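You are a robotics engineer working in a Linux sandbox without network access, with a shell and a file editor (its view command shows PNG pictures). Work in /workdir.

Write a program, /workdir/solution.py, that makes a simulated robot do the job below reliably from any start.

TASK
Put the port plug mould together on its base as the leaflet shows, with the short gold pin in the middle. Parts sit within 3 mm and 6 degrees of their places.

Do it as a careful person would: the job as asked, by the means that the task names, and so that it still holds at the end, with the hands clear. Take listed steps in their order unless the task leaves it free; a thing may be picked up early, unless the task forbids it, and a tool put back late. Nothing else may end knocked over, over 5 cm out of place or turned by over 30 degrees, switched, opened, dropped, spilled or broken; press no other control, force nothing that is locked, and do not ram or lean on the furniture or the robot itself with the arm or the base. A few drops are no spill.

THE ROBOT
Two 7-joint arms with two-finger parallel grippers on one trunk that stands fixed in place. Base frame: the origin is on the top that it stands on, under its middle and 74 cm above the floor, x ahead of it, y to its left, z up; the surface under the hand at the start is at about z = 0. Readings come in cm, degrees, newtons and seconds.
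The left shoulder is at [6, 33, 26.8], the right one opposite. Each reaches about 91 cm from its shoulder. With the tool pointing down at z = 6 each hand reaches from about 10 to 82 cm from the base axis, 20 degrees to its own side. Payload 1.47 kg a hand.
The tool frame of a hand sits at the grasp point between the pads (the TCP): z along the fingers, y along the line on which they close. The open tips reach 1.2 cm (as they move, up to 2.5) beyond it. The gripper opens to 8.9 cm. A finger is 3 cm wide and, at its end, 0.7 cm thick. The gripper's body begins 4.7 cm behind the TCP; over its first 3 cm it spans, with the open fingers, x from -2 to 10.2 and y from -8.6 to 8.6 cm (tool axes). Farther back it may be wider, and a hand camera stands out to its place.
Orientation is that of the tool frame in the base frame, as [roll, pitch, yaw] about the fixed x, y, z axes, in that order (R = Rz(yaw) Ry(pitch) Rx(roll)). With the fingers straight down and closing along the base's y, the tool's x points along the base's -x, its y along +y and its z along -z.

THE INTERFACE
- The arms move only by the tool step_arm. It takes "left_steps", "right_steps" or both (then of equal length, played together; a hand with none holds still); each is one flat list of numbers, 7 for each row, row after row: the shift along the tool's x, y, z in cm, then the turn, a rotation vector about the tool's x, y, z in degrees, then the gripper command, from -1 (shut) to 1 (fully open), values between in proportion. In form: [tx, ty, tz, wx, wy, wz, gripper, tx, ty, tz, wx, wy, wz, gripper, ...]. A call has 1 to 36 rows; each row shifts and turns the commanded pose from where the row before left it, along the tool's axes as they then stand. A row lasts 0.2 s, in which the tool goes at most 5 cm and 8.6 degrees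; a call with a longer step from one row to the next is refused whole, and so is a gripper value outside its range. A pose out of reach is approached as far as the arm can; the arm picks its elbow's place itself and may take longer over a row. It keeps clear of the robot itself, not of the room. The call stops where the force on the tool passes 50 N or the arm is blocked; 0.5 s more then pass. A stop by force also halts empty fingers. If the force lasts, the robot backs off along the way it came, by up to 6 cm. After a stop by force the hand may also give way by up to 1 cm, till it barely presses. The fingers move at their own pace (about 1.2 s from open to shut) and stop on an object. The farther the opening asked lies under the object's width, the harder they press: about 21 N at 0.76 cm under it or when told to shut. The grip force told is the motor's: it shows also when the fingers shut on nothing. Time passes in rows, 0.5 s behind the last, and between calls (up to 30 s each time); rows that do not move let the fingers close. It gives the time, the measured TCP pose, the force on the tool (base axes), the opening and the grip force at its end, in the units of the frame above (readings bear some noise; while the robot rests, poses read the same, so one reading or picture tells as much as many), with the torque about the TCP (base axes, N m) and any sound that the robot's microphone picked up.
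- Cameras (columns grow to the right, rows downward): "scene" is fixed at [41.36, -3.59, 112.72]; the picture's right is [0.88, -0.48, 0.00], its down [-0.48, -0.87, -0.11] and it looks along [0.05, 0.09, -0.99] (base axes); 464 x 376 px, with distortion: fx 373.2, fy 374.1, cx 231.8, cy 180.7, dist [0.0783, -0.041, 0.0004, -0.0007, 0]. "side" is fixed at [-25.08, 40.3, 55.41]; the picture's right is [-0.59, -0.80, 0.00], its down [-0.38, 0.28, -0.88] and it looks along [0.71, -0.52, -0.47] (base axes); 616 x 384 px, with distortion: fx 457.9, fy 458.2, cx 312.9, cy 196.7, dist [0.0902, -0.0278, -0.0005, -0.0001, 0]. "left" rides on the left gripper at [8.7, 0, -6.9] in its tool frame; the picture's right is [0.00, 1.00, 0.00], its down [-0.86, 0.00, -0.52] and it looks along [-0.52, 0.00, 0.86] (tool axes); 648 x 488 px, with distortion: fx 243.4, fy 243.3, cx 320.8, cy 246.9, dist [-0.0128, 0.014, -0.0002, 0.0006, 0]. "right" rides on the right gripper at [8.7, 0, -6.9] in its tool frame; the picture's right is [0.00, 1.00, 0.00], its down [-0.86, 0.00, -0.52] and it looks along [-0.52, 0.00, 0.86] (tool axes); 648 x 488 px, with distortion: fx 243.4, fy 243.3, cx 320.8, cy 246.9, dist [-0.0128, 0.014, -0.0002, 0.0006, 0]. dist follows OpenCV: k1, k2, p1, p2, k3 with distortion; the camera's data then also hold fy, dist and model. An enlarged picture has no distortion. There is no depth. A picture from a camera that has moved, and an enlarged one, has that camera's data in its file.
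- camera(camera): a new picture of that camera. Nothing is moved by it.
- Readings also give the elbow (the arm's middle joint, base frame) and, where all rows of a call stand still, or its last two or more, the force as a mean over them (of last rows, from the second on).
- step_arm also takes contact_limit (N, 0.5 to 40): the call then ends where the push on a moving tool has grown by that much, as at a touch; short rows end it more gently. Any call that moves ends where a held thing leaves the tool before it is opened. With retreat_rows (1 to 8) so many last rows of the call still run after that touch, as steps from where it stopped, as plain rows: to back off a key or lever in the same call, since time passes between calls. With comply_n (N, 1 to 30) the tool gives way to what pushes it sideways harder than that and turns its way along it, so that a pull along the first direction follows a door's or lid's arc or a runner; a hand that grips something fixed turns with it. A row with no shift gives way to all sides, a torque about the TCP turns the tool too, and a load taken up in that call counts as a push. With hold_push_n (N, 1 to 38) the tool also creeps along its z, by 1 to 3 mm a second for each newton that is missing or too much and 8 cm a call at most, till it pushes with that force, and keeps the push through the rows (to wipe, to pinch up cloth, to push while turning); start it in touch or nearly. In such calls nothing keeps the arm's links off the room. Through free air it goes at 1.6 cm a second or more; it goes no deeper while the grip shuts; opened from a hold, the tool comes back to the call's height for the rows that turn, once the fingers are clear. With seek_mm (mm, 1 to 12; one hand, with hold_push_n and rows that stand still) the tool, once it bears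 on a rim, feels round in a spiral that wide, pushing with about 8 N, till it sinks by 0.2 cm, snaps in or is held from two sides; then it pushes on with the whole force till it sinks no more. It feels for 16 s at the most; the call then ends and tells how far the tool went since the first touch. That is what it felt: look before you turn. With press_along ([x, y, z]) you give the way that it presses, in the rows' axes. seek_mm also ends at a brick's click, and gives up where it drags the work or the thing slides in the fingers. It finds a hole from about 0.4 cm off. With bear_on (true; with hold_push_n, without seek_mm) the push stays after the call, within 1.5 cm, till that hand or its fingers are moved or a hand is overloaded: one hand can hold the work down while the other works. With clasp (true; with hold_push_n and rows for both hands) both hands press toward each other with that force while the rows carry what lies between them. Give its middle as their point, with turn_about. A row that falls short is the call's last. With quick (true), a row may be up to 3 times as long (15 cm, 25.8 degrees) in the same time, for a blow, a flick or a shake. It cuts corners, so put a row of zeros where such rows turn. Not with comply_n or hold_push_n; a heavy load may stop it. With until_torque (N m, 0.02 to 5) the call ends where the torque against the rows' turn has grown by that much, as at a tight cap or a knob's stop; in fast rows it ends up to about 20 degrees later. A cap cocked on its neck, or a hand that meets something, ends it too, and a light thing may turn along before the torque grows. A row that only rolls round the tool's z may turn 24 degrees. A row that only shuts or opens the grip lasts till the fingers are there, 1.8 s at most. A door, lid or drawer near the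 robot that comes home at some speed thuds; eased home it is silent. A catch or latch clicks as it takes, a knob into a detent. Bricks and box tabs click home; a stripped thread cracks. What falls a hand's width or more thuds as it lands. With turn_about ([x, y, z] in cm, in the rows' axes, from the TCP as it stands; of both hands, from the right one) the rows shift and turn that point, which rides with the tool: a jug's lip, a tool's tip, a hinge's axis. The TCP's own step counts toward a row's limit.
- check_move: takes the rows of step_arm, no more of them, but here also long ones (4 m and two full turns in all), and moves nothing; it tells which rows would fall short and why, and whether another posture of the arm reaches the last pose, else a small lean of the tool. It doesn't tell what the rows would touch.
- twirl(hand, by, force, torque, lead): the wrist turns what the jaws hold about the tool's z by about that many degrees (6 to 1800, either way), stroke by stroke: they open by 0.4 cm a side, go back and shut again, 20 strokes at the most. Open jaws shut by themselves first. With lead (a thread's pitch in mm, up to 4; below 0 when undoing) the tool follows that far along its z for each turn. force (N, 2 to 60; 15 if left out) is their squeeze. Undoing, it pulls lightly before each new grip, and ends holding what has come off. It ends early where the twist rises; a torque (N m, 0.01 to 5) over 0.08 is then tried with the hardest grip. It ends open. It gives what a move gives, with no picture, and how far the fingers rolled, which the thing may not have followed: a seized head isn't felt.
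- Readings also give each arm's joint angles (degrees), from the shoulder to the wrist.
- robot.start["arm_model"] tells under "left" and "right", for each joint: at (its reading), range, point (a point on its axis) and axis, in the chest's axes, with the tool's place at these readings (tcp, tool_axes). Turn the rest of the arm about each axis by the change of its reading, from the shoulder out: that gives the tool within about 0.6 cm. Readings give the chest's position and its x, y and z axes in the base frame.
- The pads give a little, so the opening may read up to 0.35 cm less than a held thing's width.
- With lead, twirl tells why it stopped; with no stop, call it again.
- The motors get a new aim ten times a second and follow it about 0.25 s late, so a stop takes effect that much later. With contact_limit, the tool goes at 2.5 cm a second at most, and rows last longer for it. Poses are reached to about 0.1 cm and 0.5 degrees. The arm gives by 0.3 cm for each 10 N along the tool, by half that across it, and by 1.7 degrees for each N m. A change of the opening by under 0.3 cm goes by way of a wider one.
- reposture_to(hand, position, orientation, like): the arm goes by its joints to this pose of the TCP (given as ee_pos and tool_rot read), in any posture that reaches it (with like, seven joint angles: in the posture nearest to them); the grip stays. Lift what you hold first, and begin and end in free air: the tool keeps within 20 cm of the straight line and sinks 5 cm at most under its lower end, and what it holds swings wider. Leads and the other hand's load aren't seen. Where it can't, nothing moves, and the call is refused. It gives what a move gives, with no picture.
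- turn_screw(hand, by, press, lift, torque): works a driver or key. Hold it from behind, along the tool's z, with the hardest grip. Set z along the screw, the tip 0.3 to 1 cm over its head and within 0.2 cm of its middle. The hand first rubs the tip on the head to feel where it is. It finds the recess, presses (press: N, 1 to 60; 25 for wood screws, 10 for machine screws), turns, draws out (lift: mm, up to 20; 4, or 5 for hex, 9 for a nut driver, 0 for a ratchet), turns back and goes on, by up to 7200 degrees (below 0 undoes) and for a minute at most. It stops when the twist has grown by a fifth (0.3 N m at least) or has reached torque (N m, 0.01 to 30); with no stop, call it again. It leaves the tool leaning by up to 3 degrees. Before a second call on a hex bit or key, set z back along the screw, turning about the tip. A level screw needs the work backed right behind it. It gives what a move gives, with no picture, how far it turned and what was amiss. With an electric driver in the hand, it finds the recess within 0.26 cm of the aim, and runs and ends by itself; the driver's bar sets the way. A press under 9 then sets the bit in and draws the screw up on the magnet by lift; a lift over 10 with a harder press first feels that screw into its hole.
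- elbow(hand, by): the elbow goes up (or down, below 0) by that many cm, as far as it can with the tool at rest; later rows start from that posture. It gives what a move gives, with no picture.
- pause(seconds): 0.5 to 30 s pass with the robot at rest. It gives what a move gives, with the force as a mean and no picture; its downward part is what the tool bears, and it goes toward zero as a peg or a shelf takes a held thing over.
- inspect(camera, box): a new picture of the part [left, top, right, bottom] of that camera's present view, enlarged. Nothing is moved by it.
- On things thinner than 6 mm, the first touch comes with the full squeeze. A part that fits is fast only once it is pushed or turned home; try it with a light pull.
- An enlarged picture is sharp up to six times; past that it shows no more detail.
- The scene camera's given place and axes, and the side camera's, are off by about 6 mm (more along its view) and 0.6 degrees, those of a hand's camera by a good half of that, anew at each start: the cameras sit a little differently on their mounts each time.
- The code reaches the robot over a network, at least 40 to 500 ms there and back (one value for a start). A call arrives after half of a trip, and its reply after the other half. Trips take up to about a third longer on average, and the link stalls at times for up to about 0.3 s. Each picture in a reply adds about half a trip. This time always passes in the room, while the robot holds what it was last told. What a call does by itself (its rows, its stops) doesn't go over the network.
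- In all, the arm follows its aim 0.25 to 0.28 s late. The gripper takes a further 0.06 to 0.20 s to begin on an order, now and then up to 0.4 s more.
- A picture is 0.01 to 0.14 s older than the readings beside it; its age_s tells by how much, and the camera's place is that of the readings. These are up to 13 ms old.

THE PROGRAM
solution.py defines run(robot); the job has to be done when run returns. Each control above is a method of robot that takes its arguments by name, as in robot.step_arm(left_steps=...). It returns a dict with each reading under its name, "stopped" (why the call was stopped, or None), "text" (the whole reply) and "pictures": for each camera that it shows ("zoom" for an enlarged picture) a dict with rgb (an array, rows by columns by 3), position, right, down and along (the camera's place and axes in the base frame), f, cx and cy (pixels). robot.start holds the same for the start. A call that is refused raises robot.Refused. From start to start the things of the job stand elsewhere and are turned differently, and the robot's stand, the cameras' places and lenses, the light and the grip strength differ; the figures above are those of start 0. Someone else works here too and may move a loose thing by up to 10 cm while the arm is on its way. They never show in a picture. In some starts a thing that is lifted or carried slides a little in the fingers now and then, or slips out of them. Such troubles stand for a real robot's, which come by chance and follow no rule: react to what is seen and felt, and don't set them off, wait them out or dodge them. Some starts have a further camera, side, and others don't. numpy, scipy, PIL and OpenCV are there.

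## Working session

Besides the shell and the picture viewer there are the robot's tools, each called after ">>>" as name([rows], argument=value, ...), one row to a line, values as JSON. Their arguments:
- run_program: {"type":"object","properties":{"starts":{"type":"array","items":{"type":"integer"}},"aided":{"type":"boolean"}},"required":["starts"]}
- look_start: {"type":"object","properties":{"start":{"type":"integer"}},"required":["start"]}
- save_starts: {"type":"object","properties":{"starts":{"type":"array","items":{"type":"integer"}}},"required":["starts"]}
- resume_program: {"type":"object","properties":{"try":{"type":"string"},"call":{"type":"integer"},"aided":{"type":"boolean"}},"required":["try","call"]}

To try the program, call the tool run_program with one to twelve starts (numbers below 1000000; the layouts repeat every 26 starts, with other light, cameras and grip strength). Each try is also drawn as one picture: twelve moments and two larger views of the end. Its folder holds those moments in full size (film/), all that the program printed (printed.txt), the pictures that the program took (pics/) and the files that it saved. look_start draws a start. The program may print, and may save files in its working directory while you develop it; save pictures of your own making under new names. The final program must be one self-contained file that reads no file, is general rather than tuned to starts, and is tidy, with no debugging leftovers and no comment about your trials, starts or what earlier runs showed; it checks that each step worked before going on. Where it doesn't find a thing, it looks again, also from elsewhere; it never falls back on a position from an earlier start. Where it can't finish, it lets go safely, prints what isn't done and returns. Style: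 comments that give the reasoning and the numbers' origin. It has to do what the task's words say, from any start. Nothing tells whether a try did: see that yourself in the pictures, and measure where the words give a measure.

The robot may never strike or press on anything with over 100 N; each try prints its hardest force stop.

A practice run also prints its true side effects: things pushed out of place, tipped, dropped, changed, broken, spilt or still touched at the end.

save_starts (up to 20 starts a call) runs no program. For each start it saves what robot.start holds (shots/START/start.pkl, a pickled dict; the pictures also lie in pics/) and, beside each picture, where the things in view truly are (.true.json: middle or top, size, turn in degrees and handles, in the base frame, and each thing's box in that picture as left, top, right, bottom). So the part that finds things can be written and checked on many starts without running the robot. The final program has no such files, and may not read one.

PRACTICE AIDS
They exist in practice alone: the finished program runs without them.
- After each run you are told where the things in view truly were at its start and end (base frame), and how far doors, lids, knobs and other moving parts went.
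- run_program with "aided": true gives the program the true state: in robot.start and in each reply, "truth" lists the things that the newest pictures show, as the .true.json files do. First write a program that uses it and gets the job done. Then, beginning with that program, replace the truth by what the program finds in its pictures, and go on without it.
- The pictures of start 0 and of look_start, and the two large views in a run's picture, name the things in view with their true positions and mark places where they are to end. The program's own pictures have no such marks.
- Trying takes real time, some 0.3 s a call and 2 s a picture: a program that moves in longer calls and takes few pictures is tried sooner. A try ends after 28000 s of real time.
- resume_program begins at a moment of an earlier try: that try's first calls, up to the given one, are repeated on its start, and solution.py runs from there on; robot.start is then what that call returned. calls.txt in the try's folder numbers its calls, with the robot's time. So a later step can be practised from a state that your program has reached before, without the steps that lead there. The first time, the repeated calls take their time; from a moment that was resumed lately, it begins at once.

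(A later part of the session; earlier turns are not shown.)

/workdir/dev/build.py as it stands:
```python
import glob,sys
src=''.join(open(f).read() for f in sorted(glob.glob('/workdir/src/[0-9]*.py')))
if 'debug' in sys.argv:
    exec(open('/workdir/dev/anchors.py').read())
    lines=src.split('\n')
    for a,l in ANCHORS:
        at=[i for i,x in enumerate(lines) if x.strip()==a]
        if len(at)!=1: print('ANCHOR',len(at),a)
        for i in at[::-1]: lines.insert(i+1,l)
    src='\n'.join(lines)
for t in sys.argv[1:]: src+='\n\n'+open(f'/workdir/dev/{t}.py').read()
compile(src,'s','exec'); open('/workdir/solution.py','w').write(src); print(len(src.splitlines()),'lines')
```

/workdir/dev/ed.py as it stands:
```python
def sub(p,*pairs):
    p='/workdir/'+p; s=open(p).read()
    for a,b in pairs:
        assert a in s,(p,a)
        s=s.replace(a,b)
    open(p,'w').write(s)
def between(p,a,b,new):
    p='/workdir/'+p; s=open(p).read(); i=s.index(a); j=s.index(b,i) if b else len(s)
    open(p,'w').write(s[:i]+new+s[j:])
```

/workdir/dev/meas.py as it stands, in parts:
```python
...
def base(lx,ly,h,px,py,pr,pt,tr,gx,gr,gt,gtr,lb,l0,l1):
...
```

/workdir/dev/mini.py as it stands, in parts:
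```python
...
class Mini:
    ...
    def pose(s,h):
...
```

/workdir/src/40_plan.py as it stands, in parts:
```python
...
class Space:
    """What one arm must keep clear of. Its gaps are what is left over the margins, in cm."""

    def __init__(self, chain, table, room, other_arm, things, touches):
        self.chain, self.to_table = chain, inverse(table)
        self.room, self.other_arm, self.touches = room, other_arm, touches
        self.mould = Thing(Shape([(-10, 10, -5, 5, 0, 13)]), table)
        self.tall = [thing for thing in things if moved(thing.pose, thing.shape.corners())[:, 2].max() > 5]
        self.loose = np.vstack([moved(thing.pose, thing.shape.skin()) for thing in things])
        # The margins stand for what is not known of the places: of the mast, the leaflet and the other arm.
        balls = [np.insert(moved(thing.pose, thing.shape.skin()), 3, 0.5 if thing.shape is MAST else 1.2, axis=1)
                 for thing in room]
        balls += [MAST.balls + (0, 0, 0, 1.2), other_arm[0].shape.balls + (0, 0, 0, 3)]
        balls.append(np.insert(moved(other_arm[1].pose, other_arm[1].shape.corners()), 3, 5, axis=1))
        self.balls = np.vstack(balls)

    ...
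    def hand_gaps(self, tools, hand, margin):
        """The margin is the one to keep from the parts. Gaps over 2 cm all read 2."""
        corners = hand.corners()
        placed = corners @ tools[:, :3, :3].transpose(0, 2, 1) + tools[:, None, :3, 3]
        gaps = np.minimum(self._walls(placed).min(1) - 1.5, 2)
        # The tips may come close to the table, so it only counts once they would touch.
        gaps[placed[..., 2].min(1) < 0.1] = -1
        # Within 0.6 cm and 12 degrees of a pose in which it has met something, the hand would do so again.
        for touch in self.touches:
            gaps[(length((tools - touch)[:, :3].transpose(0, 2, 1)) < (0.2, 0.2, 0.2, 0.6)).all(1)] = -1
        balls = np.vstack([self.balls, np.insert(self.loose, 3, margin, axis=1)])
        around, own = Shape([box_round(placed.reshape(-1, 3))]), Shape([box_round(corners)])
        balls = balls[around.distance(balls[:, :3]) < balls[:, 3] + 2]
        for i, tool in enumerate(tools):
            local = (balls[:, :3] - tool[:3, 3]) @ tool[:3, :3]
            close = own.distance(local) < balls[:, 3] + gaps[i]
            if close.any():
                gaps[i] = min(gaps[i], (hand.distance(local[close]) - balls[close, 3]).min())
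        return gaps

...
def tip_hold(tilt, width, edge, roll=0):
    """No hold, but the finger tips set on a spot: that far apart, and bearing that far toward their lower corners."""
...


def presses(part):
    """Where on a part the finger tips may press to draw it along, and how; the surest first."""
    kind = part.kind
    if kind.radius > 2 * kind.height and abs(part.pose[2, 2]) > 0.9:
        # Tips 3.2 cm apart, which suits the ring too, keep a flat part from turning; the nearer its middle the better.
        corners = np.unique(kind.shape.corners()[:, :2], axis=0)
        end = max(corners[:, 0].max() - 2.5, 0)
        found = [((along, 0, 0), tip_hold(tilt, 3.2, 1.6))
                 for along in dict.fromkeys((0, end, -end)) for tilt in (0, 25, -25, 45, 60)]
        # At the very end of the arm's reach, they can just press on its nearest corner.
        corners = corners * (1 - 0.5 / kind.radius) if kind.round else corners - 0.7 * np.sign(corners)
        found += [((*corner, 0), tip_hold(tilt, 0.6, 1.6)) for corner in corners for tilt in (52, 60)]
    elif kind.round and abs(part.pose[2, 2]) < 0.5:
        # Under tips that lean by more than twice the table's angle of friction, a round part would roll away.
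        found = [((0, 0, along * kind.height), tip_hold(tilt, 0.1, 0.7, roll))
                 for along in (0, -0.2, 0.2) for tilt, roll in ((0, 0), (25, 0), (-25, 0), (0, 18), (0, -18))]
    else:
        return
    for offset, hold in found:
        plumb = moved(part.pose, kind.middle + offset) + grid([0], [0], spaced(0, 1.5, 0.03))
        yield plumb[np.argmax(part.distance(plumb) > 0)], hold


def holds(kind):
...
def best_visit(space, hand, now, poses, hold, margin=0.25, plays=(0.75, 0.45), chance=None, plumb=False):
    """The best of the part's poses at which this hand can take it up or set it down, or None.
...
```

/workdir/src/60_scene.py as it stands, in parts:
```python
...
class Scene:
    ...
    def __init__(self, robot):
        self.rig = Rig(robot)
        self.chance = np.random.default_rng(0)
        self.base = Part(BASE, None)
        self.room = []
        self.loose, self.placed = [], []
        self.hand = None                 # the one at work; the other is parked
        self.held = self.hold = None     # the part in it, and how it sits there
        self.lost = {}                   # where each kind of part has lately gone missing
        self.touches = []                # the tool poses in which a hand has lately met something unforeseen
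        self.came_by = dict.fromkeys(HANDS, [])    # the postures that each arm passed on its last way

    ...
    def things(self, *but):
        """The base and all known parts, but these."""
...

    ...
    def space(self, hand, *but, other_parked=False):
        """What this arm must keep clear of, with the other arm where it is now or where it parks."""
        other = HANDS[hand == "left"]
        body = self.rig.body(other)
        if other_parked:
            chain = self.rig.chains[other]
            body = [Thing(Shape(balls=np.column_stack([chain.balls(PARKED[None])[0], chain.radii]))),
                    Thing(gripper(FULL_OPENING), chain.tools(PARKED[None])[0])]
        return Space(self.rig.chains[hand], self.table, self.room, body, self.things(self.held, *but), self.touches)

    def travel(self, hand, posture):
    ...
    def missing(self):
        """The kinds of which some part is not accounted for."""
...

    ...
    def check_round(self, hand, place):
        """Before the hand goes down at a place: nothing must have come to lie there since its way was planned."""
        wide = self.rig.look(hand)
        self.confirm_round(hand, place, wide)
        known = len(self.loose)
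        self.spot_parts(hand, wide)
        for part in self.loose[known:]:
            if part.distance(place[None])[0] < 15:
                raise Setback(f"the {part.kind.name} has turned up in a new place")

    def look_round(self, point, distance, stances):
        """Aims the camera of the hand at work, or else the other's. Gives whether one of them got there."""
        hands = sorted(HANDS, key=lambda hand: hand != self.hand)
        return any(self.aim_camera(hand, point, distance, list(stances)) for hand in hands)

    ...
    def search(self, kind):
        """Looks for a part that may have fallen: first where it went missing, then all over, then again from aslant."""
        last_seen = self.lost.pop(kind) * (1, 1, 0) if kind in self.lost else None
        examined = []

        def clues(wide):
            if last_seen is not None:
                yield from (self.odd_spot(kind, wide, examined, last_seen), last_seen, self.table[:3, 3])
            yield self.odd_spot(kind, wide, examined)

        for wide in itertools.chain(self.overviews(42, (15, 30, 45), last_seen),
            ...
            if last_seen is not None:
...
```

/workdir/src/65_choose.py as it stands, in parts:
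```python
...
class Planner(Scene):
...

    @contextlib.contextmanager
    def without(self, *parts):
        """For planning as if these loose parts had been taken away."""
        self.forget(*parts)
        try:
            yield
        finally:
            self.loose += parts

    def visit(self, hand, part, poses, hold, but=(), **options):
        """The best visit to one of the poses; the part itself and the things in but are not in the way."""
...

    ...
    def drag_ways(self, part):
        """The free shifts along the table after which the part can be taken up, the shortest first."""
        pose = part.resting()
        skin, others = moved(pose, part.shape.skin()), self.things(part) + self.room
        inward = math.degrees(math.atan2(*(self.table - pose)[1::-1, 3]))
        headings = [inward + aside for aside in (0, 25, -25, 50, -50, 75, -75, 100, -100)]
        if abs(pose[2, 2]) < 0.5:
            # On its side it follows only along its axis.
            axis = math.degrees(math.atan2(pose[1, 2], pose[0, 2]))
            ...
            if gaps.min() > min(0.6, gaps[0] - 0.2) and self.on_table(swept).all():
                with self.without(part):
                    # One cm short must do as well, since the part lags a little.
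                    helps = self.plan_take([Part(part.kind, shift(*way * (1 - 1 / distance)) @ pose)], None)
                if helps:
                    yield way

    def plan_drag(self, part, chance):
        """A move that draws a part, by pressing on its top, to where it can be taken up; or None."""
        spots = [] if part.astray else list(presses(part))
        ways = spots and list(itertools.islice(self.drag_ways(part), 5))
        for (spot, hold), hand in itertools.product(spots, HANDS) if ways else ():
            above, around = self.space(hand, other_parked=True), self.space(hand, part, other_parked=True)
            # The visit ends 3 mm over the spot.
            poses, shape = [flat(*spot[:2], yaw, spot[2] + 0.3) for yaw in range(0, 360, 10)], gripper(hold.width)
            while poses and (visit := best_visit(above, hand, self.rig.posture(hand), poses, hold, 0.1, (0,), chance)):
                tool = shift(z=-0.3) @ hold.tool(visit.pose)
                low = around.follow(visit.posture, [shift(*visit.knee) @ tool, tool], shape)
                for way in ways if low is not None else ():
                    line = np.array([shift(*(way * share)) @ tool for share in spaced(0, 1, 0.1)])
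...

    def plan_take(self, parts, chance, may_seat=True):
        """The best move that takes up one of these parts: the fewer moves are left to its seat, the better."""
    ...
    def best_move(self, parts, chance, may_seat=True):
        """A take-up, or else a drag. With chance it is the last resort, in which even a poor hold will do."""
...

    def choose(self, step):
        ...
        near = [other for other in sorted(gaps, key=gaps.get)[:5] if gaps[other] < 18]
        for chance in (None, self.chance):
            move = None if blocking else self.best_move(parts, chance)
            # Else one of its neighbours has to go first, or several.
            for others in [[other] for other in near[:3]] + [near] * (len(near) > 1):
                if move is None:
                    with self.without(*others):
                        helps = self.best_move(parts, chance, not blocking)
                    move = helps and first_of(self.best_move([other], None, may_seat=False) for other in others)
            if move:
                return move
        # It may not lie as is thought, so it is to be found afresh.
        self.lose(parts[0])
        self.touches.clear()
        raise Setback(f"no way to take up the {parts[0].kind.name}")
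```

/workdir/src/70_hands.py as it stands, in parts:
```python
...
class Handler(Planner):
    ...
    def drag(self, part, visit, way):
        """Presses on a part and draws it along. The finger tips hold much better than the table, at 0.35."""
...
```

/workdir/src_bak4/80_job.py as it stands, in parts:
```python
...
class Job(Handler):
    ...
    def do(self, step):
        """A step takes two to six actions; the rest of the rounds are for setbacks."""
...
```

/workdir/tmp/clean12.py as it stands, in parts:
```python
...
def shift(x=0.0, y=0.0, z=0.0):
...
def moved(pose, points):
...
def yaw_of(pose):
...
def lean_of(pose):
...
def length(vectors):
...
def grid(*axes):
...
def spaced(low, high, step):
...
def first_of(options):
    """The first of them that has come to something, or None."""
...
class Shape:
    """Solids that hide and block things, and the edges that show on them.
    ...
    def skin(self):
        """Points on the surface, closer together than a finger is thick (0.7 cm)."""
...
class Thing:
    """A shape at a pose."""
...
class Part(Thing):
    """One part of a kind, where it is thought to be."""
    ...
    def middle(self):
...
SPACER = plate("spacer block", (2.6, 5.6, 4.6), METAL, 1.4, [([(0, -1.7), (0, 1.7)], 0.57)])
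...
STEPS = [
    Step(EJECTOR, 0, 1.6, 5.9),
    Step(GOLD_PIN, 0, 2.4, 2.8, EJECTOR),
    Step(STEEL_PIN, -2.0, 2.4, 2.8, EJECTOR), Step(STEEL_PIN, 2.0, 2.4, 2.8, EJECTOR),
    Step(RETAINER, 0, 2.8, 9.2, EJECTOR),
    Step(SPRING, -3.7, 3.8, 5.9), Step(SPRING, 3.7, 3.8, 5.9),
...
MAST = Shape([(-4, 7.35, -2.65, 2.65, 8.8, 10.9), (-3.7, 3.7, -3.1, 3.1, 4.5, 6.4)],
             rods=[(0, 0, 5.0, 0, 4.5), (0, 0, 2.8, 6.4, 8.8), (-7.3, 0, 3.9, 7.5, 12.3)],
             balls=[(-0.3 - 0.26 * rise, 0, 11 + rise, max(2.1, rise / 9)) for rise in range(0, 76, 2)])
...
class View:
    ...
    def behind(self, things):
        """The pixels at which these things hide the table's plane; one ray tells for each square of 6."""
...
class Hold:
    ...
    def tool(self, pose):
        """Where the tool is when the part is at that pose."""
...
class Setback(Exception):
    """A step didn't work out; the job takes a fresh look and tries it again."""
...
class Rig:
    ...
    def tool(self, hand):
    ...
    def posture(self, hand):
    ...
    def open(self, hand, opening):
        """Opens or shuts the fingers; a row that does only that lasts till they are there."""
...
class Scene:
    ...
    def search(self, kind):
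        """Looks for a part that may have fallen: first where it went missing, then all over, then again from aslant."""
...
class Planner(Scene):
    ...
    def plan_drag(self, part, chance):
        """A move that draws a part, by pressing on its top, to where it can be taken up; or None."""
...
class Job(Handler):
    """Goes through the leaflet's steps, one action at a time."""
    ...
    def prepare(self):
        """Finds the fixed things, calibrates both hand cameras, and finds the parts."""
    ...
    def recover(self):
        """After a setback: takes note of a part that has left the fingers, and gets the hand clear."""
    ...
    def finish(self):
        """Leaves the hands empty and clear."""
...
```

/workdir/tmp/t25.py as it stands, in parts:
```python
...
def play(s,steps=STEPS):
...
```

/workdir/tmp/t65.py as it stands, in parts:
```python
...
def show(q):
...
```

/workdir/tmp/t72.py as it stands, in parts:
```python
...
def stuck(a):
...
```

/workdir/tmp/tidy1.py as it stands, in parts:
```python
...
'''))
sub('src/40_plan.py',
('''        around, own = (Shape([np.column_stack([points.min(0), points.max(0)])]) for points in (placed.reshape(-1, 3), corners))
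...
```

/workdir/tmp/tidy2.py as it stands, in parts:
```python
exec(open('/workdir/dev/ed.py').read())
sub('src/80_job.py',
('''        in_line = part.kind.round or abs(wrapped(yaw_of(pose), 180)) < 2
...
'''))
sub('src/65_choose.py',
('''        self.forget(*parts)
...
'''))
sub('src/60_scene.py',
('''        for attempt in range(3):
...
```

```bash
cd /workdir && export OMP_NUM_THREADS=1 && cat > tmp/e90.py <<'EOF'
exec(open('/workdir/dev/ed.py').read())
sub('src/40_plan.py',
('''    """What one arm must keep clear of. Its gaps are what is left over the margins, in cm."""

    def __init__(self, chain, table, room, other_arm, things, touches):
''','''    """What one arm must keep clear of. Its gaps are what is left over the margins, in cm."""

    def __init__(self, chain, table, room, other_arm, things, touches, bold):
'''),
('''        self.mould = Thing(Shape([(-10, 10, -5, 5, 0, 13)]), table)
''','''        # A bold plan keeps little of the hand's margins, and relies on its slow descent's ending at a touch.
        self.care = 0.3 if bold else 1
        self.mould = Thing(Shape([(-10, 10, -5, 5, 0, 13)]), table)
'''),
('''        balls = [np.insert(moved(thing.pose, thing.shape.skin()), 3, 0.5 if thing.shape is MAST else 1.2, axis=1)
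                 for thing in room]
''','''        balls = [np.insert(moved(thing.pose, thing.shape.skin()), 3, 0.5 if thing.shape is MAST else 1.2 * self.care, 1)
                 for thing in room]
'''),
("np.insert(self.loose, 3, margin, axis=1)","np.insert(self.loose, 3, margin * self.care, axis=1)"),
('''    else:
        return
    for offset, hold in found:
        plumb = moved(part.pose, kind.middle + offset) + grid([0], [0], spaced(0, 1.5, 0.03))
''','''    elif kind is SPACER:
        # The table's friction sets the push 1.6 cm ahead at its foot, of which it has 1.3: so the tips bear behind.
        found = [((across, 0, 0), tip_hold(tilt, 0.6, 1.6)) for tilt in (25, -25, 45, 60) for across in (0.8, -0.8)]
    else:
        return
    for offset, hold in found:
        plumb = moved(part.pose, kind.middle + offset) + grid([0], [0], spaced(0, 3, 0.03))
'''))
sub('src/60_scene.py',
('''        self.came_by = dict''','''        self.sought = set()              # the kinds that have been searched for since the last progress
        self.bold = False                # while a last resort is being planned
        self.came_by = dict'''),
('''        return Space(self.rig.chains[hand], self.table, self.room, body, self.things(self.held, *but), self.touches)
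''','''        things = self.things(self.held, *but)
        return Space(self.rig.chains[hand], self.table, self.room, body, things, self.touches, self.bold)
'''),
('''                raise Setback(f"the {part.kind.name} has turned up in a new place")
''','''                raise Setback(f"the {part.kind.name} has turned up in a new place")
        # One that has gone from here may have tipped over into the hand's way, which only a search would show.
        for kind in set(self.lost) & set(self.missing()) - self.sought:
            if not self.held and length(self.lost[kind] - place) < 15:
                raise Setback(f"the {kind.name} is not where it was")
'''),
('''        examined = []

        def clues''','''        examined = []
        self.sought.add(kind)

        def clues'''))
sub('src/80_job.py',
('''                self.touches.clear()
''','''                self.touches.clear()
                self.sought.clear()
'''))
sub('src/65_choose.py',
('''        """The free shifts along the table after which the part can be taken up, the shortest first."""
''','''        """The free shifts along the table after which the part can be taken up, the shortest first.

        For a bold plan it is enough that the part comes nearer to the base, from where a further shift may do.
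        """
'''),
("        if abs(pose[2, 2]) < 0.5:\n","        if part.kind.round and abs(pose[2, 2]) < 0.5:\n"),
('''                with self.without(part):
                    # One cm short must do as well, since the part lags a little.
                    helps = self.plan_take([Part(part.kind, shift(*way * (1 - 1 / distance)) @ pose)], None)
''','''                # One cm short must do as well, since the part lags a little.
                after = Part(part.kind, shift(*way * (1 - 1 / distance)) @ pose)
                gain = length(part.middle - self.base.middle) - length(after.middle - self.base.middle)
                with self.without(part):
                    helps = gain > 1.5 if self.bold else self.plan_take([after], None)
'''),
('''        spots = [] if part.astray else list(presses(part))
''','''        # The spacer block might tip, so it is drawn only as a last resort.
        tall = part.kind is SPACER
        spots = [] if part.astray or tall and not self.bold else list(presses(part))
'''),
('''            above, around = self.space''','''            its_ways = [way for way in ways if not tall or (spot - part.middle) @ way < 0.1]
            above, around = self.space'''),
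('''            while poses and (visit := best_visit(above, hand, self.rig.posture(hand), poses, hold, 0.1, (0,), chance)):
''','''            now = self.rig.posture(hand)
            while its_ways and poses and (visit := best_visit(above, hand, now, poses, hold, 0.1, (0,), chance)):
'''),
("for way in ways if low is not None else ():","for way in its_ways if low is not None else ():"),
('''        for chance in (None, self.chance):
            move = None if blocking else self.best_move(parts, chance)
            # Else one of its neighbours has to go first, or several.
            for others in [[other] for other in near[:3]] + [near] * (len(near) > 1):
                if move is None:
                    with self.without(*others):
                        helps = self.best_move(parts, chance, not blocking)
                    move = helps and first_of(self.best_move([other], None, may_seat=False) for other in others)
            if move:
                return move
''','''        for bold, chance in itertools.product((False, True), (None, self.chance)):
            with self.planning(bold):
                move = None if blocking else self.best_move(parts, chance)
            # Else one of its neighbours has to go first, or several.
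            for others in [[other] for other in near[:3]] + [near] * (len(near) > 1):
                if move is None:
                    with self.without(*others), self.planning(bold):
                        helps = self.best_move(parts, chance, not blocking)
                    move = helps and first_of(self.best_move([other], None, may_seat=False) for other in others)
            if move:
                return move
'''),
('''    def visit(self, hand, part, poses''','''    @contextlib.contextmanager
    def planning(self, bold):
        """For planning boldly or not; the moves themselves are always made with the full margins in between."""
        self.bold = bold
        try:
            yield
        finally:
            self.bold = False

    def visit(self, hand, part, poses'''))
EOF
python3 tmp/e90.py && cat dev/lib.py | head -20 && cat > tmp/t84.py <<'EOF'
exec(open('/workdir/tmp/t72.py').read().split("if __name__=='__main__':\n  for seed")[0])
for a in sys.argv[1:]:
    s,p=stuck(a); t=time.time(); print(a,play(s,[STEPS[len(s.placed)]]),round(time.time()-t),flush=True)
EOF
(timeout 500 python3 tmp/t84.py a233 j116 c205 a20 > tmp/o1.txt 2>&1 & timeout 500 python3 tmp/t84.py c34 c218 c214 a24 > tmp/o2.txt 2>&1; wait); cat tmp/o1.txt tmp/o2.txt
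```

```text
import glob,sys,pickle,time,os
sys.path.insert(0,'/workdir/tmp')
from PIL import Image
for _f in sorted(glob.glob('/workdir/src/[1-8]*.py')): exec(compile(open(_f).read(),_f,'exec'))
from truth import truth
from sheet import sheet
np.set_printoptions(precision=3,suppress=True,linewidth=170)
def draw(view,things,others=(),im=None,scale=1):
    if im is None: im=cv2.resize(view.rgb,None,fx=scale,fy=scale,interpolation=cv2.INTER_CUBIC)
    for t in things:
        P,uv,n=outline(t,view,[o for o in others if o is not t])
        if not len(P): continue
        g,f=nearest_edges(view,uv,n,2)
        for p,o in zip((uv+0.5)*scale-0.5,f&(abs(g)<1.2)): cv2.circle(im,(int(p[0]*16),int(p[1]*16)),14,(0,255,0) if o else (255,0,255),-1,cv2.LINE_AA,4)
    return im
def fit_dims(make,dims,free,pose,views,loose,others=(),reach=0.15,rounds=6,per_view=False):
    """alternate pose fit and linear dims fit (joint GN with numeric jacobian)"""
    dims=dict(dims); poses=[pose.copy() for v in views]
    for it in range(rounds):
        R=[];G=[];W=[]; nv=len(views); nd=len(free)
a233  <drag core plate(82,-25) r t25 c3 [9, 52, 2, 55, -21, 55, 49] 14s> <put cover plate(80,-5) r t45 c3 [27, 56, 4, 54, -52, 55, 84] 18s> <drag core plate(79,-20) r t25 c2 [11, 43, 3, 72, -16, 43, 32] 10s> <drag core plate(79,-14) r t25 c2 [15, 44, 1, 72, -4, 40, 8] 2s> 45
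j116  <put cover plate(78,-2) l t30 c3 [26, 54, -1, 56, 6, 40, -10] 13s> <drag retainer plate(90,-19) r t52 c6 [26, 60, -23, 60, 65, 18, -52] 8s> 21
c205  <put gold pin(88,6) l t45 c4 [18, 61, 5, 48, -28, 30, 33] 6s> 6
a20  <put sprue bush(15,-27) r t45 c17 [34, -40, 43, 153, -1, 96, 141] 20s> 20
c34  <put spacer block(73,30) l t15 c5 [15, 58, -15, 38, 1, 94, -52] 39s> 40
c218  <drag spacer block(86,25) l t25 c4 [9, 55, 1, 51, -16, 53, 37] 8s> <seat spacer block(86,19) l t30 c1 [22, 56, -24, 53, 24, 45, -7] 0s> 8
c214  <drag spacer block(87,-1) r t45 c4 [21, 66, 0, 44, -3, 25, 3] 17s> <seat spacer block(81,-1) r t30 c1 [25, 58, 3, 44, -20, 52, 36] 0s> 17
a24  <put sprue bush(17,-29) r t45 c18 [36, -40, 37, 155, -5, 94, 139] 14s> 15
```

```bash
cd /workdir && cat dev/debug.py | head -60; cat > dev/exp11.py <<'EOF'
def run(robot):
    job = Job(robot)
    job.prepare()
    for n in range(4):
        spacers = sorted((p for p in job.loose if p.kind is SPACER), key=lambda p: -length(p.middle - job.base.middle))
        if not spacers:
            job.search(SPACER); continue
        part = spacers[0]
        with job.planning(True):
            move = job.plan_drag(part, None)
        if not move:
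            print("no drag", part.middle.round(1)); break
        was = part.pose.copy()
        print("DRAG from", part.middle.round(1), "yaw", round(yaw_of(was)), "way", move.way.round(1), "in its axes", (move.way @ was[:3, :3]).round(1),
              move.up.hand, "tilt", round(180 - lean_of(move.up.hold.tool(move.up.pose))))
        try:
            job.drag(part, move.up, move.way)
        except Setback as e:
            print("setback", e); job.recover()
        print("  now", [(p.middle.round(1).tolist(), round(yaw_of(p.pose)), p.rest, p is part) for p in job.loose if p.kind is SPACER], job.lost)
    job.finish()
EOF
python3 dev/build.py exp11
```

```text
# ---- development only: logging ----
import time as _time, pickle as _pickle, os as _os, sys as _sys
np.set_printoptions(precision=2,suppress=True,linewidth=200)
_LOG=open('log.txt','w'); _os.makedirs('fits',exist_ok=True); _N=[0,0]; _RIG=[None]
def log(*a):
    print(f'[{_N[0]} t{_RIG[0].now["time"] if _RIG[0] else 0:.0f} c{_time.process_time():.0f}]',*a,file=_LOG,flush=True)
def _p(T): return f'({T[0,3]:.2f},{T[1,3]:.2f},{T[2,3]:.2f} yaw{yaw_of(T):.1f} lean{min(lean_of(T),180-lean_of(T)):.1f})'
class _Spy:
    def __init__(s,robot): s.r=robot; s.start=robot.start; s.Refused=robot.Refused
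    def __getattr__(s,name):
        f=getattr(s.r,name)
        def call(**k):
            _N[0]+=1
            try: r=f(**k)
            except s.r.Refused as e:
                log("REFUSED",name,e,np.round(k.get("like",0))); raise
            odd={a:b for a,b in r.items() if a not in s.start and 'mean force' not in a and 'joints allow' not in a and 'stopped' not in a and b is not None}
            if odd and name not in('camera','inspect'): log('  reply',odd)
            if r.get('truth'): s.truth=r['truth']
            return r
        return call
_init=Rig.__init__
def _i(s,robot): _init(s,_Spy(robot)); _RIG[0]=s
Rig.__init__=_i
_rows=Rig.rows
def _r(s,hand,poses,**k):
    stop=_rows(s,hand,poses,**k); T=s.tool(hand); n=s.now
    log(f'rows {hand[0]} n{len(poses)}',k or '',_p(T),'off',T[:3,3]-poses[-1][:3,3],twist(T@inverse(poses[-1])),'F',n[hand+'_force'],'w',n[hand+'_gripper_width'],'q',s.posture(hand).round(0).astype(int),(stop or '')[:110])
    return stop
Rig.rows=_r
_swing=Rig.swing
def _s(s,hand,goal,*a):
    n=_N[0]; stop=_swing(s,hand,goal,*a); T=s.tool(hand)
    log(f'swing {hand[0]} x{_N[0]-n}',_p(T),'off',T[:3,3]-s.aims[hand][:3,3],'q',s.posture(hand).round(0).astype(int),'dq',(s.posture(hand)-goal).round(0).astype(int),'F',s.now[hand+'_force'],'w',s.now[hand+'_gripper_width'],stop or '')
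    return stop
Rig.swing=_s
_look=Rig.look
def _l(s,camera,points=None):
    v=_look(s,camera,points)
    if v is not None: v.n=_N[0]; v.cam=camera; v.readings={k:x for k,x in s.now.items() if k not in('pictures','text','truth','arm_model')}; v.mount=s.mounts[camera].copy()
    if v is not None: _pickle.dump((v.cam,v.readings,v.mount,v.told),open(f'fits/{v.n:04d}.pkl','wb'))
    return v
Rig.look=_l
_fit=fit
def _name(shape): return next((k.name for k in [BASE,RACK]+[s.kind for s in STEPS] if k.shape is shape),'other').replace(' ','_')
def fit(thing,views,loose,others=(),reach=0.3,about=None,mount=None):
    f=_fit(thing,views,loose,others,reach,about,mount)
    log('fit',_name(thing.shape),[getattr(v,'n',0) for v in views],_p(f.pose),'d',f.pose[:3,3]-thing.pose[:3,3],twist(f.pose@inverse(thing.pose)),f'share {f.share:.2f} n{f.count}',*((mount[:3,3],twist(mount)) if mount is not None else ()))
    if len(views)==1 and getattr(views[0],'n',0):
        v=views[0]; im=v.rgb.copy(); P,uv,n=outline(Thing(thing.shape,f.pose),v,others)
        if len(P):
            g,ok=nearest_edges(v,uv,n,2)
            for p,o in zip(uv,ok&(abs(g)<1.2)): cv2.circle(im,(int(p[0]*16),int(p[1]*16)),20,(0,255,0) if o else (255,0,255),-1,cv2.LINE_AA,4)
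        _N[1]+=1; cv2.putText(im,f'{v.n} {_name(thing.shape)} {f.share:.2f}',(5,24),0,0.8,(255,255,0),2)
        cv2.imwrite(f'fits/{v.n:04d}_{_N[1]:04d}_{_name(thing.shape)}.jpg',im[...,::-1])
    return f
class _P(_pickle.Pickler):
    def __init__(s,f):
        super().__init__(f); G=globals(); s.ids={id(v):k for k,v in G.items() if isinstance(v,(Kind,Shape)) or (isinstance(v,type) and v.__module__==Kind.__module__)}
        s.ids.update({id(v.shape):k+'.shape' for k,v in G.items() if isinstance(v,Kind)}); s.ids.update({id(x):f'STEPS[{i}]' for i,x in enumerate(STEPS)})
2784 lines
```

>>> run_program(starts=[2088,2081,2101])

```text
start 2088: the program ran to its end; ended at 211 s after 206 calls; force stops 0; side effects: none; picture: runs/035_start2088/film.png
truly, at the start (base frame, cm): ejector plate middle [18.7, -15.3, 0.6], turned -119.0 degrees; retainer plate middle [4.5, 18.5, 0.5], turned -114.0 degrees; core plate middle [27.1, 13.1, 0.9], turned -27.0 degrees; cavity plate middle [30.4, -23.9, 1.1], turned 105.0 degrees; cover plate middle [20.9, 0.9, 0.6], turned 1.0 degrees; sprue puller middle [63.2, -0.9, 5.4], turned 33.0 degrees; spacer block middle [77.8, -13.4, 2.3], turned -146.0 degrees; ejector pin middle [59.4, -3.4, 6.0], turned 33.0 degrees; return spring middle [82.2, 7.0, 1.2], turned -177.0 degrees; core insert middle [40.1, 9.5, 1.0], turned 2.0 degrees; spacer block middle [47.0, -13.5, 2.3], turned -85.0 degrees; ejector pin middle [66.9, 1.5, 6.0], turned 33.0 degrees; return spring middle [57.3, 15.6, 1.2], turned 26.0 degrees; core insert middle [56.9, -18.4, 1.0], turned -67.0 degrees; sprue bush middle [61.4, 10.9, 2.3], turned 152.0 degrees; locating ring middle [83.4, 13.1, 0.6], turned 97.0 degrees
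truly, at the end (base frame, cm): ejector plate middle [18.7, -15.3, 0.6], turned -119.0 degrees; retainer plate middle [4.5, 18.5, 0.5], turned -114.0 degrees; core plate middle [27.1, 13.1, 0.9], turned -27.0 degrees; cavity plate middle [30.4, -23.9, 1.1], turned 105.0 degrees; cover plate middle [20.9, 0.9, 0.6], turned 1.0 degrees; sprue puller middle [63.2, -0.9, 5.4], turned 33.0 degrees; spacer block middle [55.2, -10.1, 2.3], turned -147.0 degrees; ejector pin middle [59.4, -3.4, 6.0], turned 33.0 degrees; return spring middle [82.2, 7.0, 1.2], turned -177.0 degrees; core insert middle [40.1, 9.5, 1.0], turned 2.0 degrees; spacer block middle [47.0, -13.5, 2.3], turned -85.0 degrees; ejector pin middle [66.9, 1.5, 6.0], turned 33.0 degrees; return spring middle [57.3, 15.6, 1.2], turned 26.0 degrees; core insert middle [56.9, -18.4, 1.0], turned -67.0 degrees; sprue bush middle [61.4, 10.9, 2.3], turned 152.0 degrees; locating ring middle [83.4, 13.1, 0.6], turned 97.0 degrees
DRAG from [ 78.1 -13.6   2.3] yaw 34 way [-5.7  2.   0. ] in its axes [-3.6  4.8 -0. ] right tilt 25
  now [([47.0, -13.5, 2.3], 95, 0, False), ([72.4, -11.5, 2.3], 36, 0, True)] {}
DRAG from [ 72.4 -11.5   2.3] yaw 36 way [-5.7  1.9  0. ] in its axes [-3.4  4.9 -0. ] left tilt 25
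  now [([47.0, -13.5, 2.3], 95, 0, False), ([67.1, -9.6, 2.3], 35, 0, True)] {}
DRAG from [67.1 -9.6  2.3] yaw 35 way [-6.  -0.6  0. ] in its axes [-5.3  2.9 -0. ] left tilt 25
  now [([47.0, -13.5, 2.3], 95, 0, False), ([61.3, -10.1, 2.3], 33, 0, True)] {}
DRAG from [ 61.3 -10.1   2.3] yaw 33 way [-6. -0.  0.] in its axes [-5.1  3.2 -0. ] left tilt 25
  now [([47.0, -13.5, 2.3], 95, 0, False), ([55.3, -10.1, 2.3], 32, 0, True)] {}

start 2081: the program ran to its end; ended at 170 s after 132 calls; force stops 0; side effects: none; picture: runs/035_start2081/film.png
truly, at the start (base frame, cm): ejector plate middle [3.1, -15.6, 0.6], turned -77.0 degrees; retainer plate middle [4.0, 13.5, 0.5], turned -16.0 degrees; core plate middle [25.0, 16.1, 0.9], turned 2.0 degrees; cavity plate middle [17.8, -12.1, 1.1], turned 132.0 degrees; cover plate middle [16.9, 3.3, 0.6], turned -11.0 degrees; sprue puller middle [66.8, 13.0, 5.4], turned -3.0 degrees; spacer block middle [64.3, 27.8, 2.3], turned -154.0 degrees; ejector pin middle [62.3, 13.2, 6.0], turned -3.0 degrees; return spring middle [71.8, -0.4, 1.2], turned 176.0 degrees; core insert middle [40.1, 10.3, 1.0], turned 38.0 degrees; spacer block middle [74.2, -12.5, 2.3], turned -179.0 degrees; ejector pin middle [71.3, 12.8, 6.0], turned -3.0 degrees; return spring middle [52.7, -6.1, 1.2], turned -15.0 degrees; core insert middle [39.3, -14.9, 1.0], turned 143.0 degrees; sprue bush middle [47.0, 16.5, 2.3], turned -84.0 degrees; locating ring middle [58.8, -12.7, 0.6], turned -28.0 degrees
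truly, at the end (base frame, cm): ejector plate middle [3.1, -15.6, 0.6], turned -77.0 degrees; retainer plate middle [4.0, 13.5, 0.5], turned -16.0 degrees; core plate middle [25.0, 16.1, 0.9], turned 2.0 degrees; cavity plate middle [17.8, -12.1, 1.1], turned 132.0 degrees; cover plate middle [16.9, 3.3, 0.6], turned -11.0 degrees; sprue puller middle [66.8, 13.0, 5.4], turned -3.0 degrees; spacer block middle [63.0, 22.2, 2.3], turned -155.0 degrees; ejector pin middle [62.3, 13.2, 6.0], turned -3.0 degrees; return spring middle [71.8, -0.4, 1.2], turned 176.0 degrees; core insert middle [40.1, 10.3, 1.0], turned 38.0 degrees; spacer block middle [68.7, -10.6, 2.3], turned -179.0 degrees; ejector pin middle [71.3, 12.8, 6.0], turned -3.0 degrees; return spring middle [52.7, -6.1, 1.2], turned -15.0 degrees; core insert middle [39.3, -14.9, 1.0], turned 143.0 degrees; sprue bush middle [47.0, 16.5, 2.3], turned -84.0 degrees; locating ring middle [58.8, -12.7, 0.6], turned -28.0 degrees
DRAG from [64.3 27.8  2.3] yaw 25 way [-1.6 -5.8  0. ] in its axes [-3.9 -4.6 -0. ] left tilt 25
  now [([74.2, -12.6, 2.3], 1, 0, False), ([62.9, 22.1, 2.3], 27, 0, True)] {}
DRAG from [ 74.2 -12.6   2.3] yaw 1 way [-5.6  2.   0. ] in its axes [-5.6  2.1 -0. ] right tilt 25
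  now [([62.9, 22.1, 2.3], 27, 0, False), ([68.8, -10.6, 2.3], 2, 0, True)] {}
no drag [62.9 22.1  2.3]

start 2101: the program ran to its end; ended at 200 s after 182 calls; force stops 0; side effects: none; picture: runs/035_start2101/film.png
truly, at the start (base frame, cm): ejector plate middle [14.0, -3.9, 0.6], turned 14.0 degrees; retainer plate middle [10.1, 7.0, 0.5], turned -10.0 degrees; core plate middle [45.1, 13.9, 0.9], turned 18.0 degrees; cavity plate middle [38.0, -16.3, 1.1], turned -115.0 degrees; cover plate middle [29.7, 1.3, 0.6], turned -5.0 degrees; sprue puller middle [64.6, 8.3, 5.4], turned -27.0 degrees; spacer block middle [50.1, -8.8, 2.3], turned 21.0 degrees; ejector pin middle [60.6, 10.3, 6.0], turned -27.0 degrees; return spring middle [75.0, -15.8, 1.2], turned -71.0 degrees; core insert middle [52.0, -15.4, 1.0], turned -46.0 degrees; spacer block middle [72.5, -6.4, 2.3], turned -72.0 degrees; ejector pin middle [68.6, 6.2, 6.0], turned -27.0 degrees; return spring middle [86.1, 7.1, 1.2], turned -9.0 degrees; core insert middle [61.3, -24.7, 1.0], turned 41.0 degrees; sprue bush middle [58.2, 18.1, 2.3], turned 69.0 degrees; locating ring middle [81.3, -1.2, 0.6], turned 25.0 degrees
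truly, at the end (base frame, cm): ejector plate middle [14.0, -3.9, 0.6], turned 14.0 degrees; retainer plate middle [10.1, 7.0, 0.5], turned -10.0 degrees; core plate middle [45.1, 13.9, 0.9], turned 18.0 degrees; cavity plate middle [38.0, -16.3, 1.1], turned -115.0 degrees; cover plate middle [29.7, 1.3, 0.6], turned -5.0 degrees; sprue puller middle [64.6, 8.3, 5.4], turned -27.0 degrees; spacer block middle [50.1, -8.8, 2.3], turned 21.0 degrees; ejector pin middle [60.6, 10.3, 6.0], turned -27.0 degrees; return spring middle [75.0, -15.8, 1.2], turned -71.0 degrees; core insert middle [52.0, -15.4, 1.0], turned -46.0 degrees; spacer block middle [57.1, -10.1, 2.3], turned -73.0 degrees; ejector pin middle [68.6, 6.2, 6.0], turned -27.0 degrees; return spring middle [86.1, 7.1, 1.2], turned -9.0 degrees; core insert middle [61.3, -24.7, 1.0], turned 41.0 degrees; sprue bush middle [58.2, 18.1, 2.3], turned 69.0 degrees; locating ring middle [81.3, -1.2, 0.6], turned 25.0 degrees
DRAG from [72.6 -6.4  2.3] yaw 108 way [-4.9 -3.5  0. ] in its axes [-1.7  5.7 -0. ] left tilt 25
  now [([50.2, -8.8, 2.3], 20, 0, False), ([67.8, -9.7, 2.3], 107, 0, True)] {}
DRAG from [67.8 -9.7  2.3] yaw 107 way [-5.6 -2.3  0. ] in its axes [-0.5  6.   0. ] left tilt 25
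  now [([50.2, -8.8, 2.3], 20, 0, False), ([62.5, -11.9, 2.3], 107, 0, True)] {}
DRAG from [ 62.5 -11.9   2.3] yaw 107 way [-5.7  1.9  0. ] in its axes [3.5 4.9 0. ] left tilt 25
  now [([50.2, -8.8, 2.3], 20, 0, False), ([57.2, -10.1, 2.3], 108, 0, True)] {}
no drag [ 57.2 -10.1   2.3]
```

```bash
cd /workdir && cp tmp/clean12.py solution.py
```

```text
(no output)
```

```bash
cd /workdir; cmp solution.py tmp/clean12.py && echo "solution = clean12"; diff -ru src_bak12 src; pgrep -af python | head
```

```text
solution = clean12
diff -ru src_bak12/40_plan.py src/40_plan.py
--- src_bak12/40_plan.py	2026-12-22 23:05:34.230490349 +0000
+++ src/40_plan.py	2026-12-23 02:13:35.904744154 +0000
@@ -20,14 +20,16 @@
 class Space:
     """What one arm must keep clear of. Its gaps are what is left over the margins, in cm."""
 
-    def __init__(self, chain, table, room, other_arm, things, touches):
+    def __init__(self, chain, table, room, other_arm, things, touches, bold):
         self.chain, self.to_table = chain, inverse(table)
         self.room, self.other_arm, self.touches = room, other_arm, touches
+        # A bold plan keeps little of the hand's margins, and relies on its slow descent's ending at a touch.
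+        self.care = 0.3 if bold else 1
         self.mould = Thing(Shape([(-10, 10, -5, 5, 0, 13)]), table)
         self.tall = [thing for thing in things if moved(thing.pose, thing.shape.corners())[:, 2].max() > 5]
         self.loose = np.vstack([moved(thing.pose, thing.shape.skin()) for thing in things])
         # The margins stand for what is not known of the places: of the mast, the leaflet and the other arm.
-        balls = [np.insert(moved(thing.pose, thing.shape.skin()), 3, 0.5 if thing.shape is MAST else 1.2, axis=1)
+        balls = [np.insert(moved(thing.pose, thing.shape.skin()), 3, 0.5 if thing.shape is MAST else 1.2 * self.care, 1)
                  for thing in room]
         balls += [MAST.balls + (0, 0, 0, 1.2), other_arm[0].shape.balls + (0, 0, 0, 3)]
         balls.append(np.insert(moved(other_arm[1].pose, other_arm[1].shape.corners()), 3, 5, axis=1))
@@ -62,7 +64,7 @@
         # Within 0.6 cm and 12 degrees of a pose in which it has met something, the hand would do so again.
         for touch in self.touches:
             gaps[(length((tools - touch)[:, :3].transpose(0, 2, 1)) < (0.2, 0.2, 0.2, 0.6)).all(1)] = -1
-        balls = np.vstack([self.balls, np.insert(self.loose, 3, margin, axis=1)])
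+        balls = np.vstack([self.balls, np.insert(self.loose, 3, margin * self.care, axis=1)])
         around, own = Shape([box_round(placed.reshape(-1, 3))]), Shape([box_round(corners)])
         balls = balls[around.distance(balls[:, :3]) < balls[:, 3] + 2]
         for i, tool in enumerate(tools):
@@ -242,10 +244,13 @@
         # Under tips that lean by more than twice the table's angle of friction, a round part would roll away.
         found = [((0, 0, along * kind.height), tip_hold(tilt, 0.1, 0.7, roll))
                  for along in (0, -0.2, 0.2) for tilt, roll in ((0, 0), (25, 0), (-25, 0), (0, 18), (0, -18))]
+    elif kind is SPACER:
+        # The table's friction sets the push 1.6 cm ahead at its foot, of which it has 1.3: so the tips bear behind.
+        found = [((across, 0, 0), tip_hold(tilt, 0.6, 1.6)) for tilt in (25, -25, 45, 60) for across in (0.8, -0.8)]
     else:
         return
     for offset, hold in found:
-        plumb = moved(part.pose, kind.middle + offset) + grid([0], [0], spaced(0, 1.5, 0.03))
+        plumb = moved(part.pose, kind.middle + offset) + grid([0], [0], spaced(0, 3, 0.03))
         yield plumb[np.argmax(part.distance(plumb) > 0)], hold
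 
 
diff -ru src_bak12/60_scene.py src/60_scene.py
--- src_bak12/60_scene.py	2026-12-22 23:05:34.230471692 +0000
+++ src/60_scene.py	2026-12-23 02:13:35.905142557 +0000
@@ -22,6 +22,8 @@
         self.held = self.hold = None     # the part in it, and how it sits there
         self.lost = {}                   # where each kind of part has lately gone missing
         self.touches = []                # the tool poses in which a hand has lately met something unforeseen
+        self.sought = set()              # the kinds that have been searched for since the last progress
+        self.bold = False                # while a last resort is being planned
         self.came_by = dict.fromkeys(HANDS, [])    # the postures that each arm passed on its last way
 
     @property
@@ -52,7 +54,8 @@
             chain = self.rig.chains[other]
             body = [Thing(Shape(balls=np.column_stack([chain.balls(PARKED[None])[0], chain.radii]))),
                     Thing(gripper(FULL_OPENING), chain.tools(PARKED[None])[0])]
-        return Space(self.rig.chains[hand], self.table, self.room, body, self.things(self.held, *but), self.touches)
+        things = self.things(self.held, *but)
+        return Space(self.rig.chains[hand], self.table, self.room, body, things, self.touches, self.bold)
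 
     def travel(self, hand, posture):
         """Takes the arm to a posture by a checked way, with the other arm parked."""
@@ -265,6 +268,10 @@
         for part in self.loose[known:]:
             if part.distance(place[None])[0] < 15:
                 raise Setback(f"the {part.kind.name} has turned up in a new place")
+        # One that has gone from here may have tipped over into the hand's way, which only a search would show.
+        for kind in set(self.lost) & set(self.missing()) - self.sought:
+            if not self.held and length(self.lost[kind] - place) < 15:
+                raise Setback(f"the {kind.name} is not where it was")
 
     def look_round(self, point, distance, stances):
         """Aims the camera of the hand at work, or else the other's. Gives whether one of them got there."""
@@ -350,6 +357,7 @@
         """Looks for a part that may have fallen: first where it went missing, then all over, then again from aslant."""
         last_seen = self.lost.pop(kind) * (1, 1, 0) if kind in self.lost else None
         examined = []
+        self.sought.add(kind)
 
         def clues(wide):
             if last_seen is not None:
diff -ru src_bak12/65_choose.py src/65_choose.py
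--- src_bak12/65_choose.py	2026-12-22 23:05:34.230561008 +0000
+++ src/65_choose.py	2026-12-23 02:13:35.906608333 +0000
@@ -23,6 +23,15 @@
         finally:
             self.loose += parts
 
+    @contextlib.contextmanager
+    def planning(self, bold):
+        """For planning boldly or not; the moves themselves are always made with the full margins in between."""
+        self.bold = bold
+        try:
+            yield
+        finally:
+            self.bold = False
+
     def visit(self, hand, part, poses, hold, but=(), **options):
         """The best visit to one of the poses; the part itself and the things in but are not in the way."""
         if part and part.fallen:
@@ -126,12 +135,15 @@
         return None
 
     def drag_ways(self, part):
-        """The free shifts along the table after which the part can be taken up, the shortest first."""
+        """The free shifts along the table after which the part can be taken up, the shortest first.
+
+        For a bold plan it is enough that the part comes nearer to the base, from where a further shift may do.
+        """
         pose = part.resting()
         skin, others = moved(pose, part.shape.skin()), self.things(part) + self.room
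         inward = math.degrees(math.atan2(*(self.table - pose)[1::-1, 3]))
         headings = [inward + aside for aside in (0, 25, -25, 50, -50, 75, -75, 100, -100)]
-        if abs(pose[2, 2]) < 0.5:
+        if part.kind.round and abs(pose[2, 2]) < 0.5:
             # On its side it follows only along its axis.
             axis = math.degrees(math.atan2(pose[1, 2], pose[0, 2]))
             headings = [axis + aside for aside in (0, 180, 12, 192, -12, 168)]
@@ -141,24 +153,30 @@
             gaps = np.min([thing.distance(swept) for thing in others], (0, 2))
             # The way must keep 0.6 cm from all else, or nearly as much as the part has now.
             if gaps.min() > min(0.6, gaps[0] - 0.2) and self.on_table(swept).all():
+                # One cm short must do as well, since the part lags a little.
+                after = Part(part.kind, shift(*way * (1 - 1 / distance)) @ pose)
+                gain = length(part.middle - self.base.middle) - length(after.middle - self.base.middle)
                 with self.without(part):
-                    # One cm short must do as well, since the part lags a little.
-                    helps = self.plan_take([Part(part.kind, shift(*way * (1 - 1 / distance)) @ pose)], None)
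+                    helps = gain > 1.5 if self.bold else self.plan_take([after], None)
                 if helps:
                     yield way
 
     def plan_drag(self, part, chance):
         """A move that draws a part, by pressing on its top, to where it can be taken up; or None."""
-        spots = [] if part.astray else list(presses(part))
+        # The spacer block might tip, so it is drawn only as a last resort.
+        tall = part.kind is SPACER
+        spots = [] if part.astray or tall and not self.bold else list(presses(part))
         ways = spots and list(itertools.islice(self.drag_ways(part), 5))
         for (spot, hold), hand in itertools.product(spots, HANDS) if ways else ():
+            its_ways = [way for way in ways if not tall or (spot - part.middle) @ way < 0.1]
             above, around = self.space(hand, other_parked=True), self.space(hand, part, other_parked=True)
             # The visit ends 3 mm over the spot.
             poses, shape = [flat(*spot[:2], yaw, spot[2] + 0.3) for yaw in range(0, 360, 10)], gripper(hold.width)
-            while poses and (visit := best_visit(above, hand, self.rig.posture(hand), poses, hold, 0.1, (0,), chance)):
+            now = self.rig.posture(hand)
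+            while its_ways and poses and (visit := best_visit(above, hand, now, poses, hold, 0.1, (0,), chance)):
                 tool = shift(z=-0.3) @ hold.tool(visit.pose)
                 low = around.follow(visit.posture, [shift(*visit.knee) @ tool, tool], shape)
-                for way in ways if low is not None else ():
+                for way in its_ways if low is not None else ():
                     line = np.array([shift(*(way * share)) @ tool for share in spaced(0, 1, 0.1)])
                     clear = around.hand_gaps(line, shape, 0.2).min() > 0
                     if clear and around.follow(low, line[2::2], shape) is not None:
@@ -197,12 +215,13 @@
                 if other not in parts and other.kind is not RACK and other.foot != RACK_FLOOR}
         # A leaning hand with its camera takes up about 18 cm beside the part.
         near = [other for other in sorted(gaps, key=gaps.get)[:5] if gaps[other] < 18]
-        for chance in (None, self.chance):
-            move = None if blocking else self.best_move(parts, chance)
+        for bold, chance in itertools.product((False, True), (None, self.chance)):
+            with self.planning(bold):
+                move = None if blocking else self.best_move(parts, chance)
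             # Else one of its neighbours has to go first, or several.
             for others in [[other] for other in near[:3]] + [near] * (len(near) > 1):
                 if move is None:
-                    with self.without(*others):
+                    with self.without(*others), self.planning(bold):
                         helps = self.best_move(parts, chance, not blocking)
                     move = helps and first_of(self.best_move([other], None, may_seat=False) for other in others)
             if move:
diff -ru src_bak12/80_job.py src/80_job.py
--- src_bak12/80_job.py	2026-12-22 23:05:34.230577925 +0000
+++ src/80_job.py	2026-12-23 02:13:35.905790098 +0000
@@ -111,6 +111,7 @@
             if len(self.placed) > farthest:
                 reasons, farthest = [], len(self.placed)
                 self.touches.clear()
+                self.sought.clear()
             reasons.append(None)
             try:
                 self.advance()
```

```bash
cd /workdir && export OMP_NUM_THREADS=1 && python3 - <<'EOF'
exec(open('/workdir/dev/ed.py').read())
sub('src/65_choose.py',
('"""For planning boldly or not; the moves themselves are always made with the full margins in between."""',
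 '"""For planning boldly, which is the last resort, or not. Ways through the air keep their full margins."""'))
sub('src/40_plan.py',
("        # The table's friction sets the push 1.6 cm ahead at its foot, of which it has 1.3: so the tips bear behind.\n",
 "        # With the table's friction of 0.35 the push slants 1.6 cm ahead over the block's height. That is more than\n"
 "        # half its thickness, so the tips bear behind its middle to keep it from tipping.\n"),
("        # A bold plan keeps little of the hand's margins, and relies on its slow descent's ending at a touch.\n",
 "        # A bold plan keeps about a third of the hand's margins: its slow way down ends at a light touch anyway.\n"))
EOF
python3 dev/build.py && python3 tmp/lint.py; awk 'length>120' solution.py | wc -l; cp solution.py tmp/clean13.py; rm -rf src_bak13; cp -r src src_bak13; head -32 solution.py
(timeout 100 python3 tmp/t25.py 1 12 > tmp/o1.txt 2>&1 & timeout 100 python3 tmp/t25.py 4 25 > tmp/o2.txt 2>&1; wait); cut -c1-400 tmp/o1.txt tmp/o2.txt
```

```text
2762 lines
unused globals ['run']
0
"""Puts the port plug mould together on its base, in the order of the leaflet's steps.

Every thing is a few boxes and rods of known size. Its colour says where it may be, and drawing its edges onto
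those in a picture says exactly where it is. The hand cameras are first calibrated on the base, because their
given places are off by some 3 mm, while the parts' bores leave only 0.5 mm.

Each part is then taken by the arm and the hold that suit both its place and its seat; one that is hard to get at
is first drawn nearer, or set down elsewhere. It is lined up by pictures of itself and of the mould from the same
posture, lowered till it bears, and checked by its height and by a last picture. Whatever goes otherwise is a
Setback: the hand gets clear, the job looks at how things now are, and goes on from there.

The file reads from the bottom up: Job (what to do next), Handler (the hands' work), Planner (which hand and
hold), Scene (where everything is), Rig (the robot's controls), and above them what these are built on.
"""

import contextlib
import functools
import itertools
import math

import cv2
import numpy as np
from scipy.spatial.transform import Rotation


# ---------------------------------------------------------------------------
# Poses: 4 x 4 matrices in the robot's base frame, in cm and degrees
# ---------------------------------------------------------------------------

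def frame(rotation=None, place=(0, 0, 0)):
    pose = np.eye(4)
    if rotation is not None:
1  <drag ejector plate(3,-16) l t25 c4 [76, -1, -16, 130, 30, 55, -108] 8s> <drag ejector plate(7,-11) l t25 c3 [86, -8, -4, 140, 34, 39, -83] 8s> <put retainer plate(4,14) r t30 c2 [82, 1, -6, 129, 38, 55, 69] 4s> 29
12  <drag retainer plate(88,-20) r t45 c3 [21, 57, -16, 59, -24, 30, 54] 5s> <put retainer plate(83,-17) r t45 c2 [21, 60, 3, 46, -50, 64, 87] 0s> <seat spring(33,-34) l t22 c2 [73, 44, 2, 66, -24, 61, -109] 1s> route spring 3 3 0s 17
4  <drag ejector plate(0,21) r t52 c5 [67, 20, -6, 109, 46, 86, -138] 20s> <seat ejector plate(2,11) r t0 c5 [54, -7, 14, 134, 2, 52, -29] 0s> <drag cavity plate(5,-16) l t25 c4 [80, -15, -9, 145, 30, 49, -99] 4s> <seat locating ring(86,10) l t45 c3 [31, 59, -29, 59, 61, 30, -48] 0s> 31
25  <put ejector plate(80,6) l t30 c3 [21, 52, 4, 60, -24, 44, -139] 1s> <put retainer plate(85,-19) r t60 c6 [22, 63, 2, 47, -68, 64, 99] 0s> 9
```

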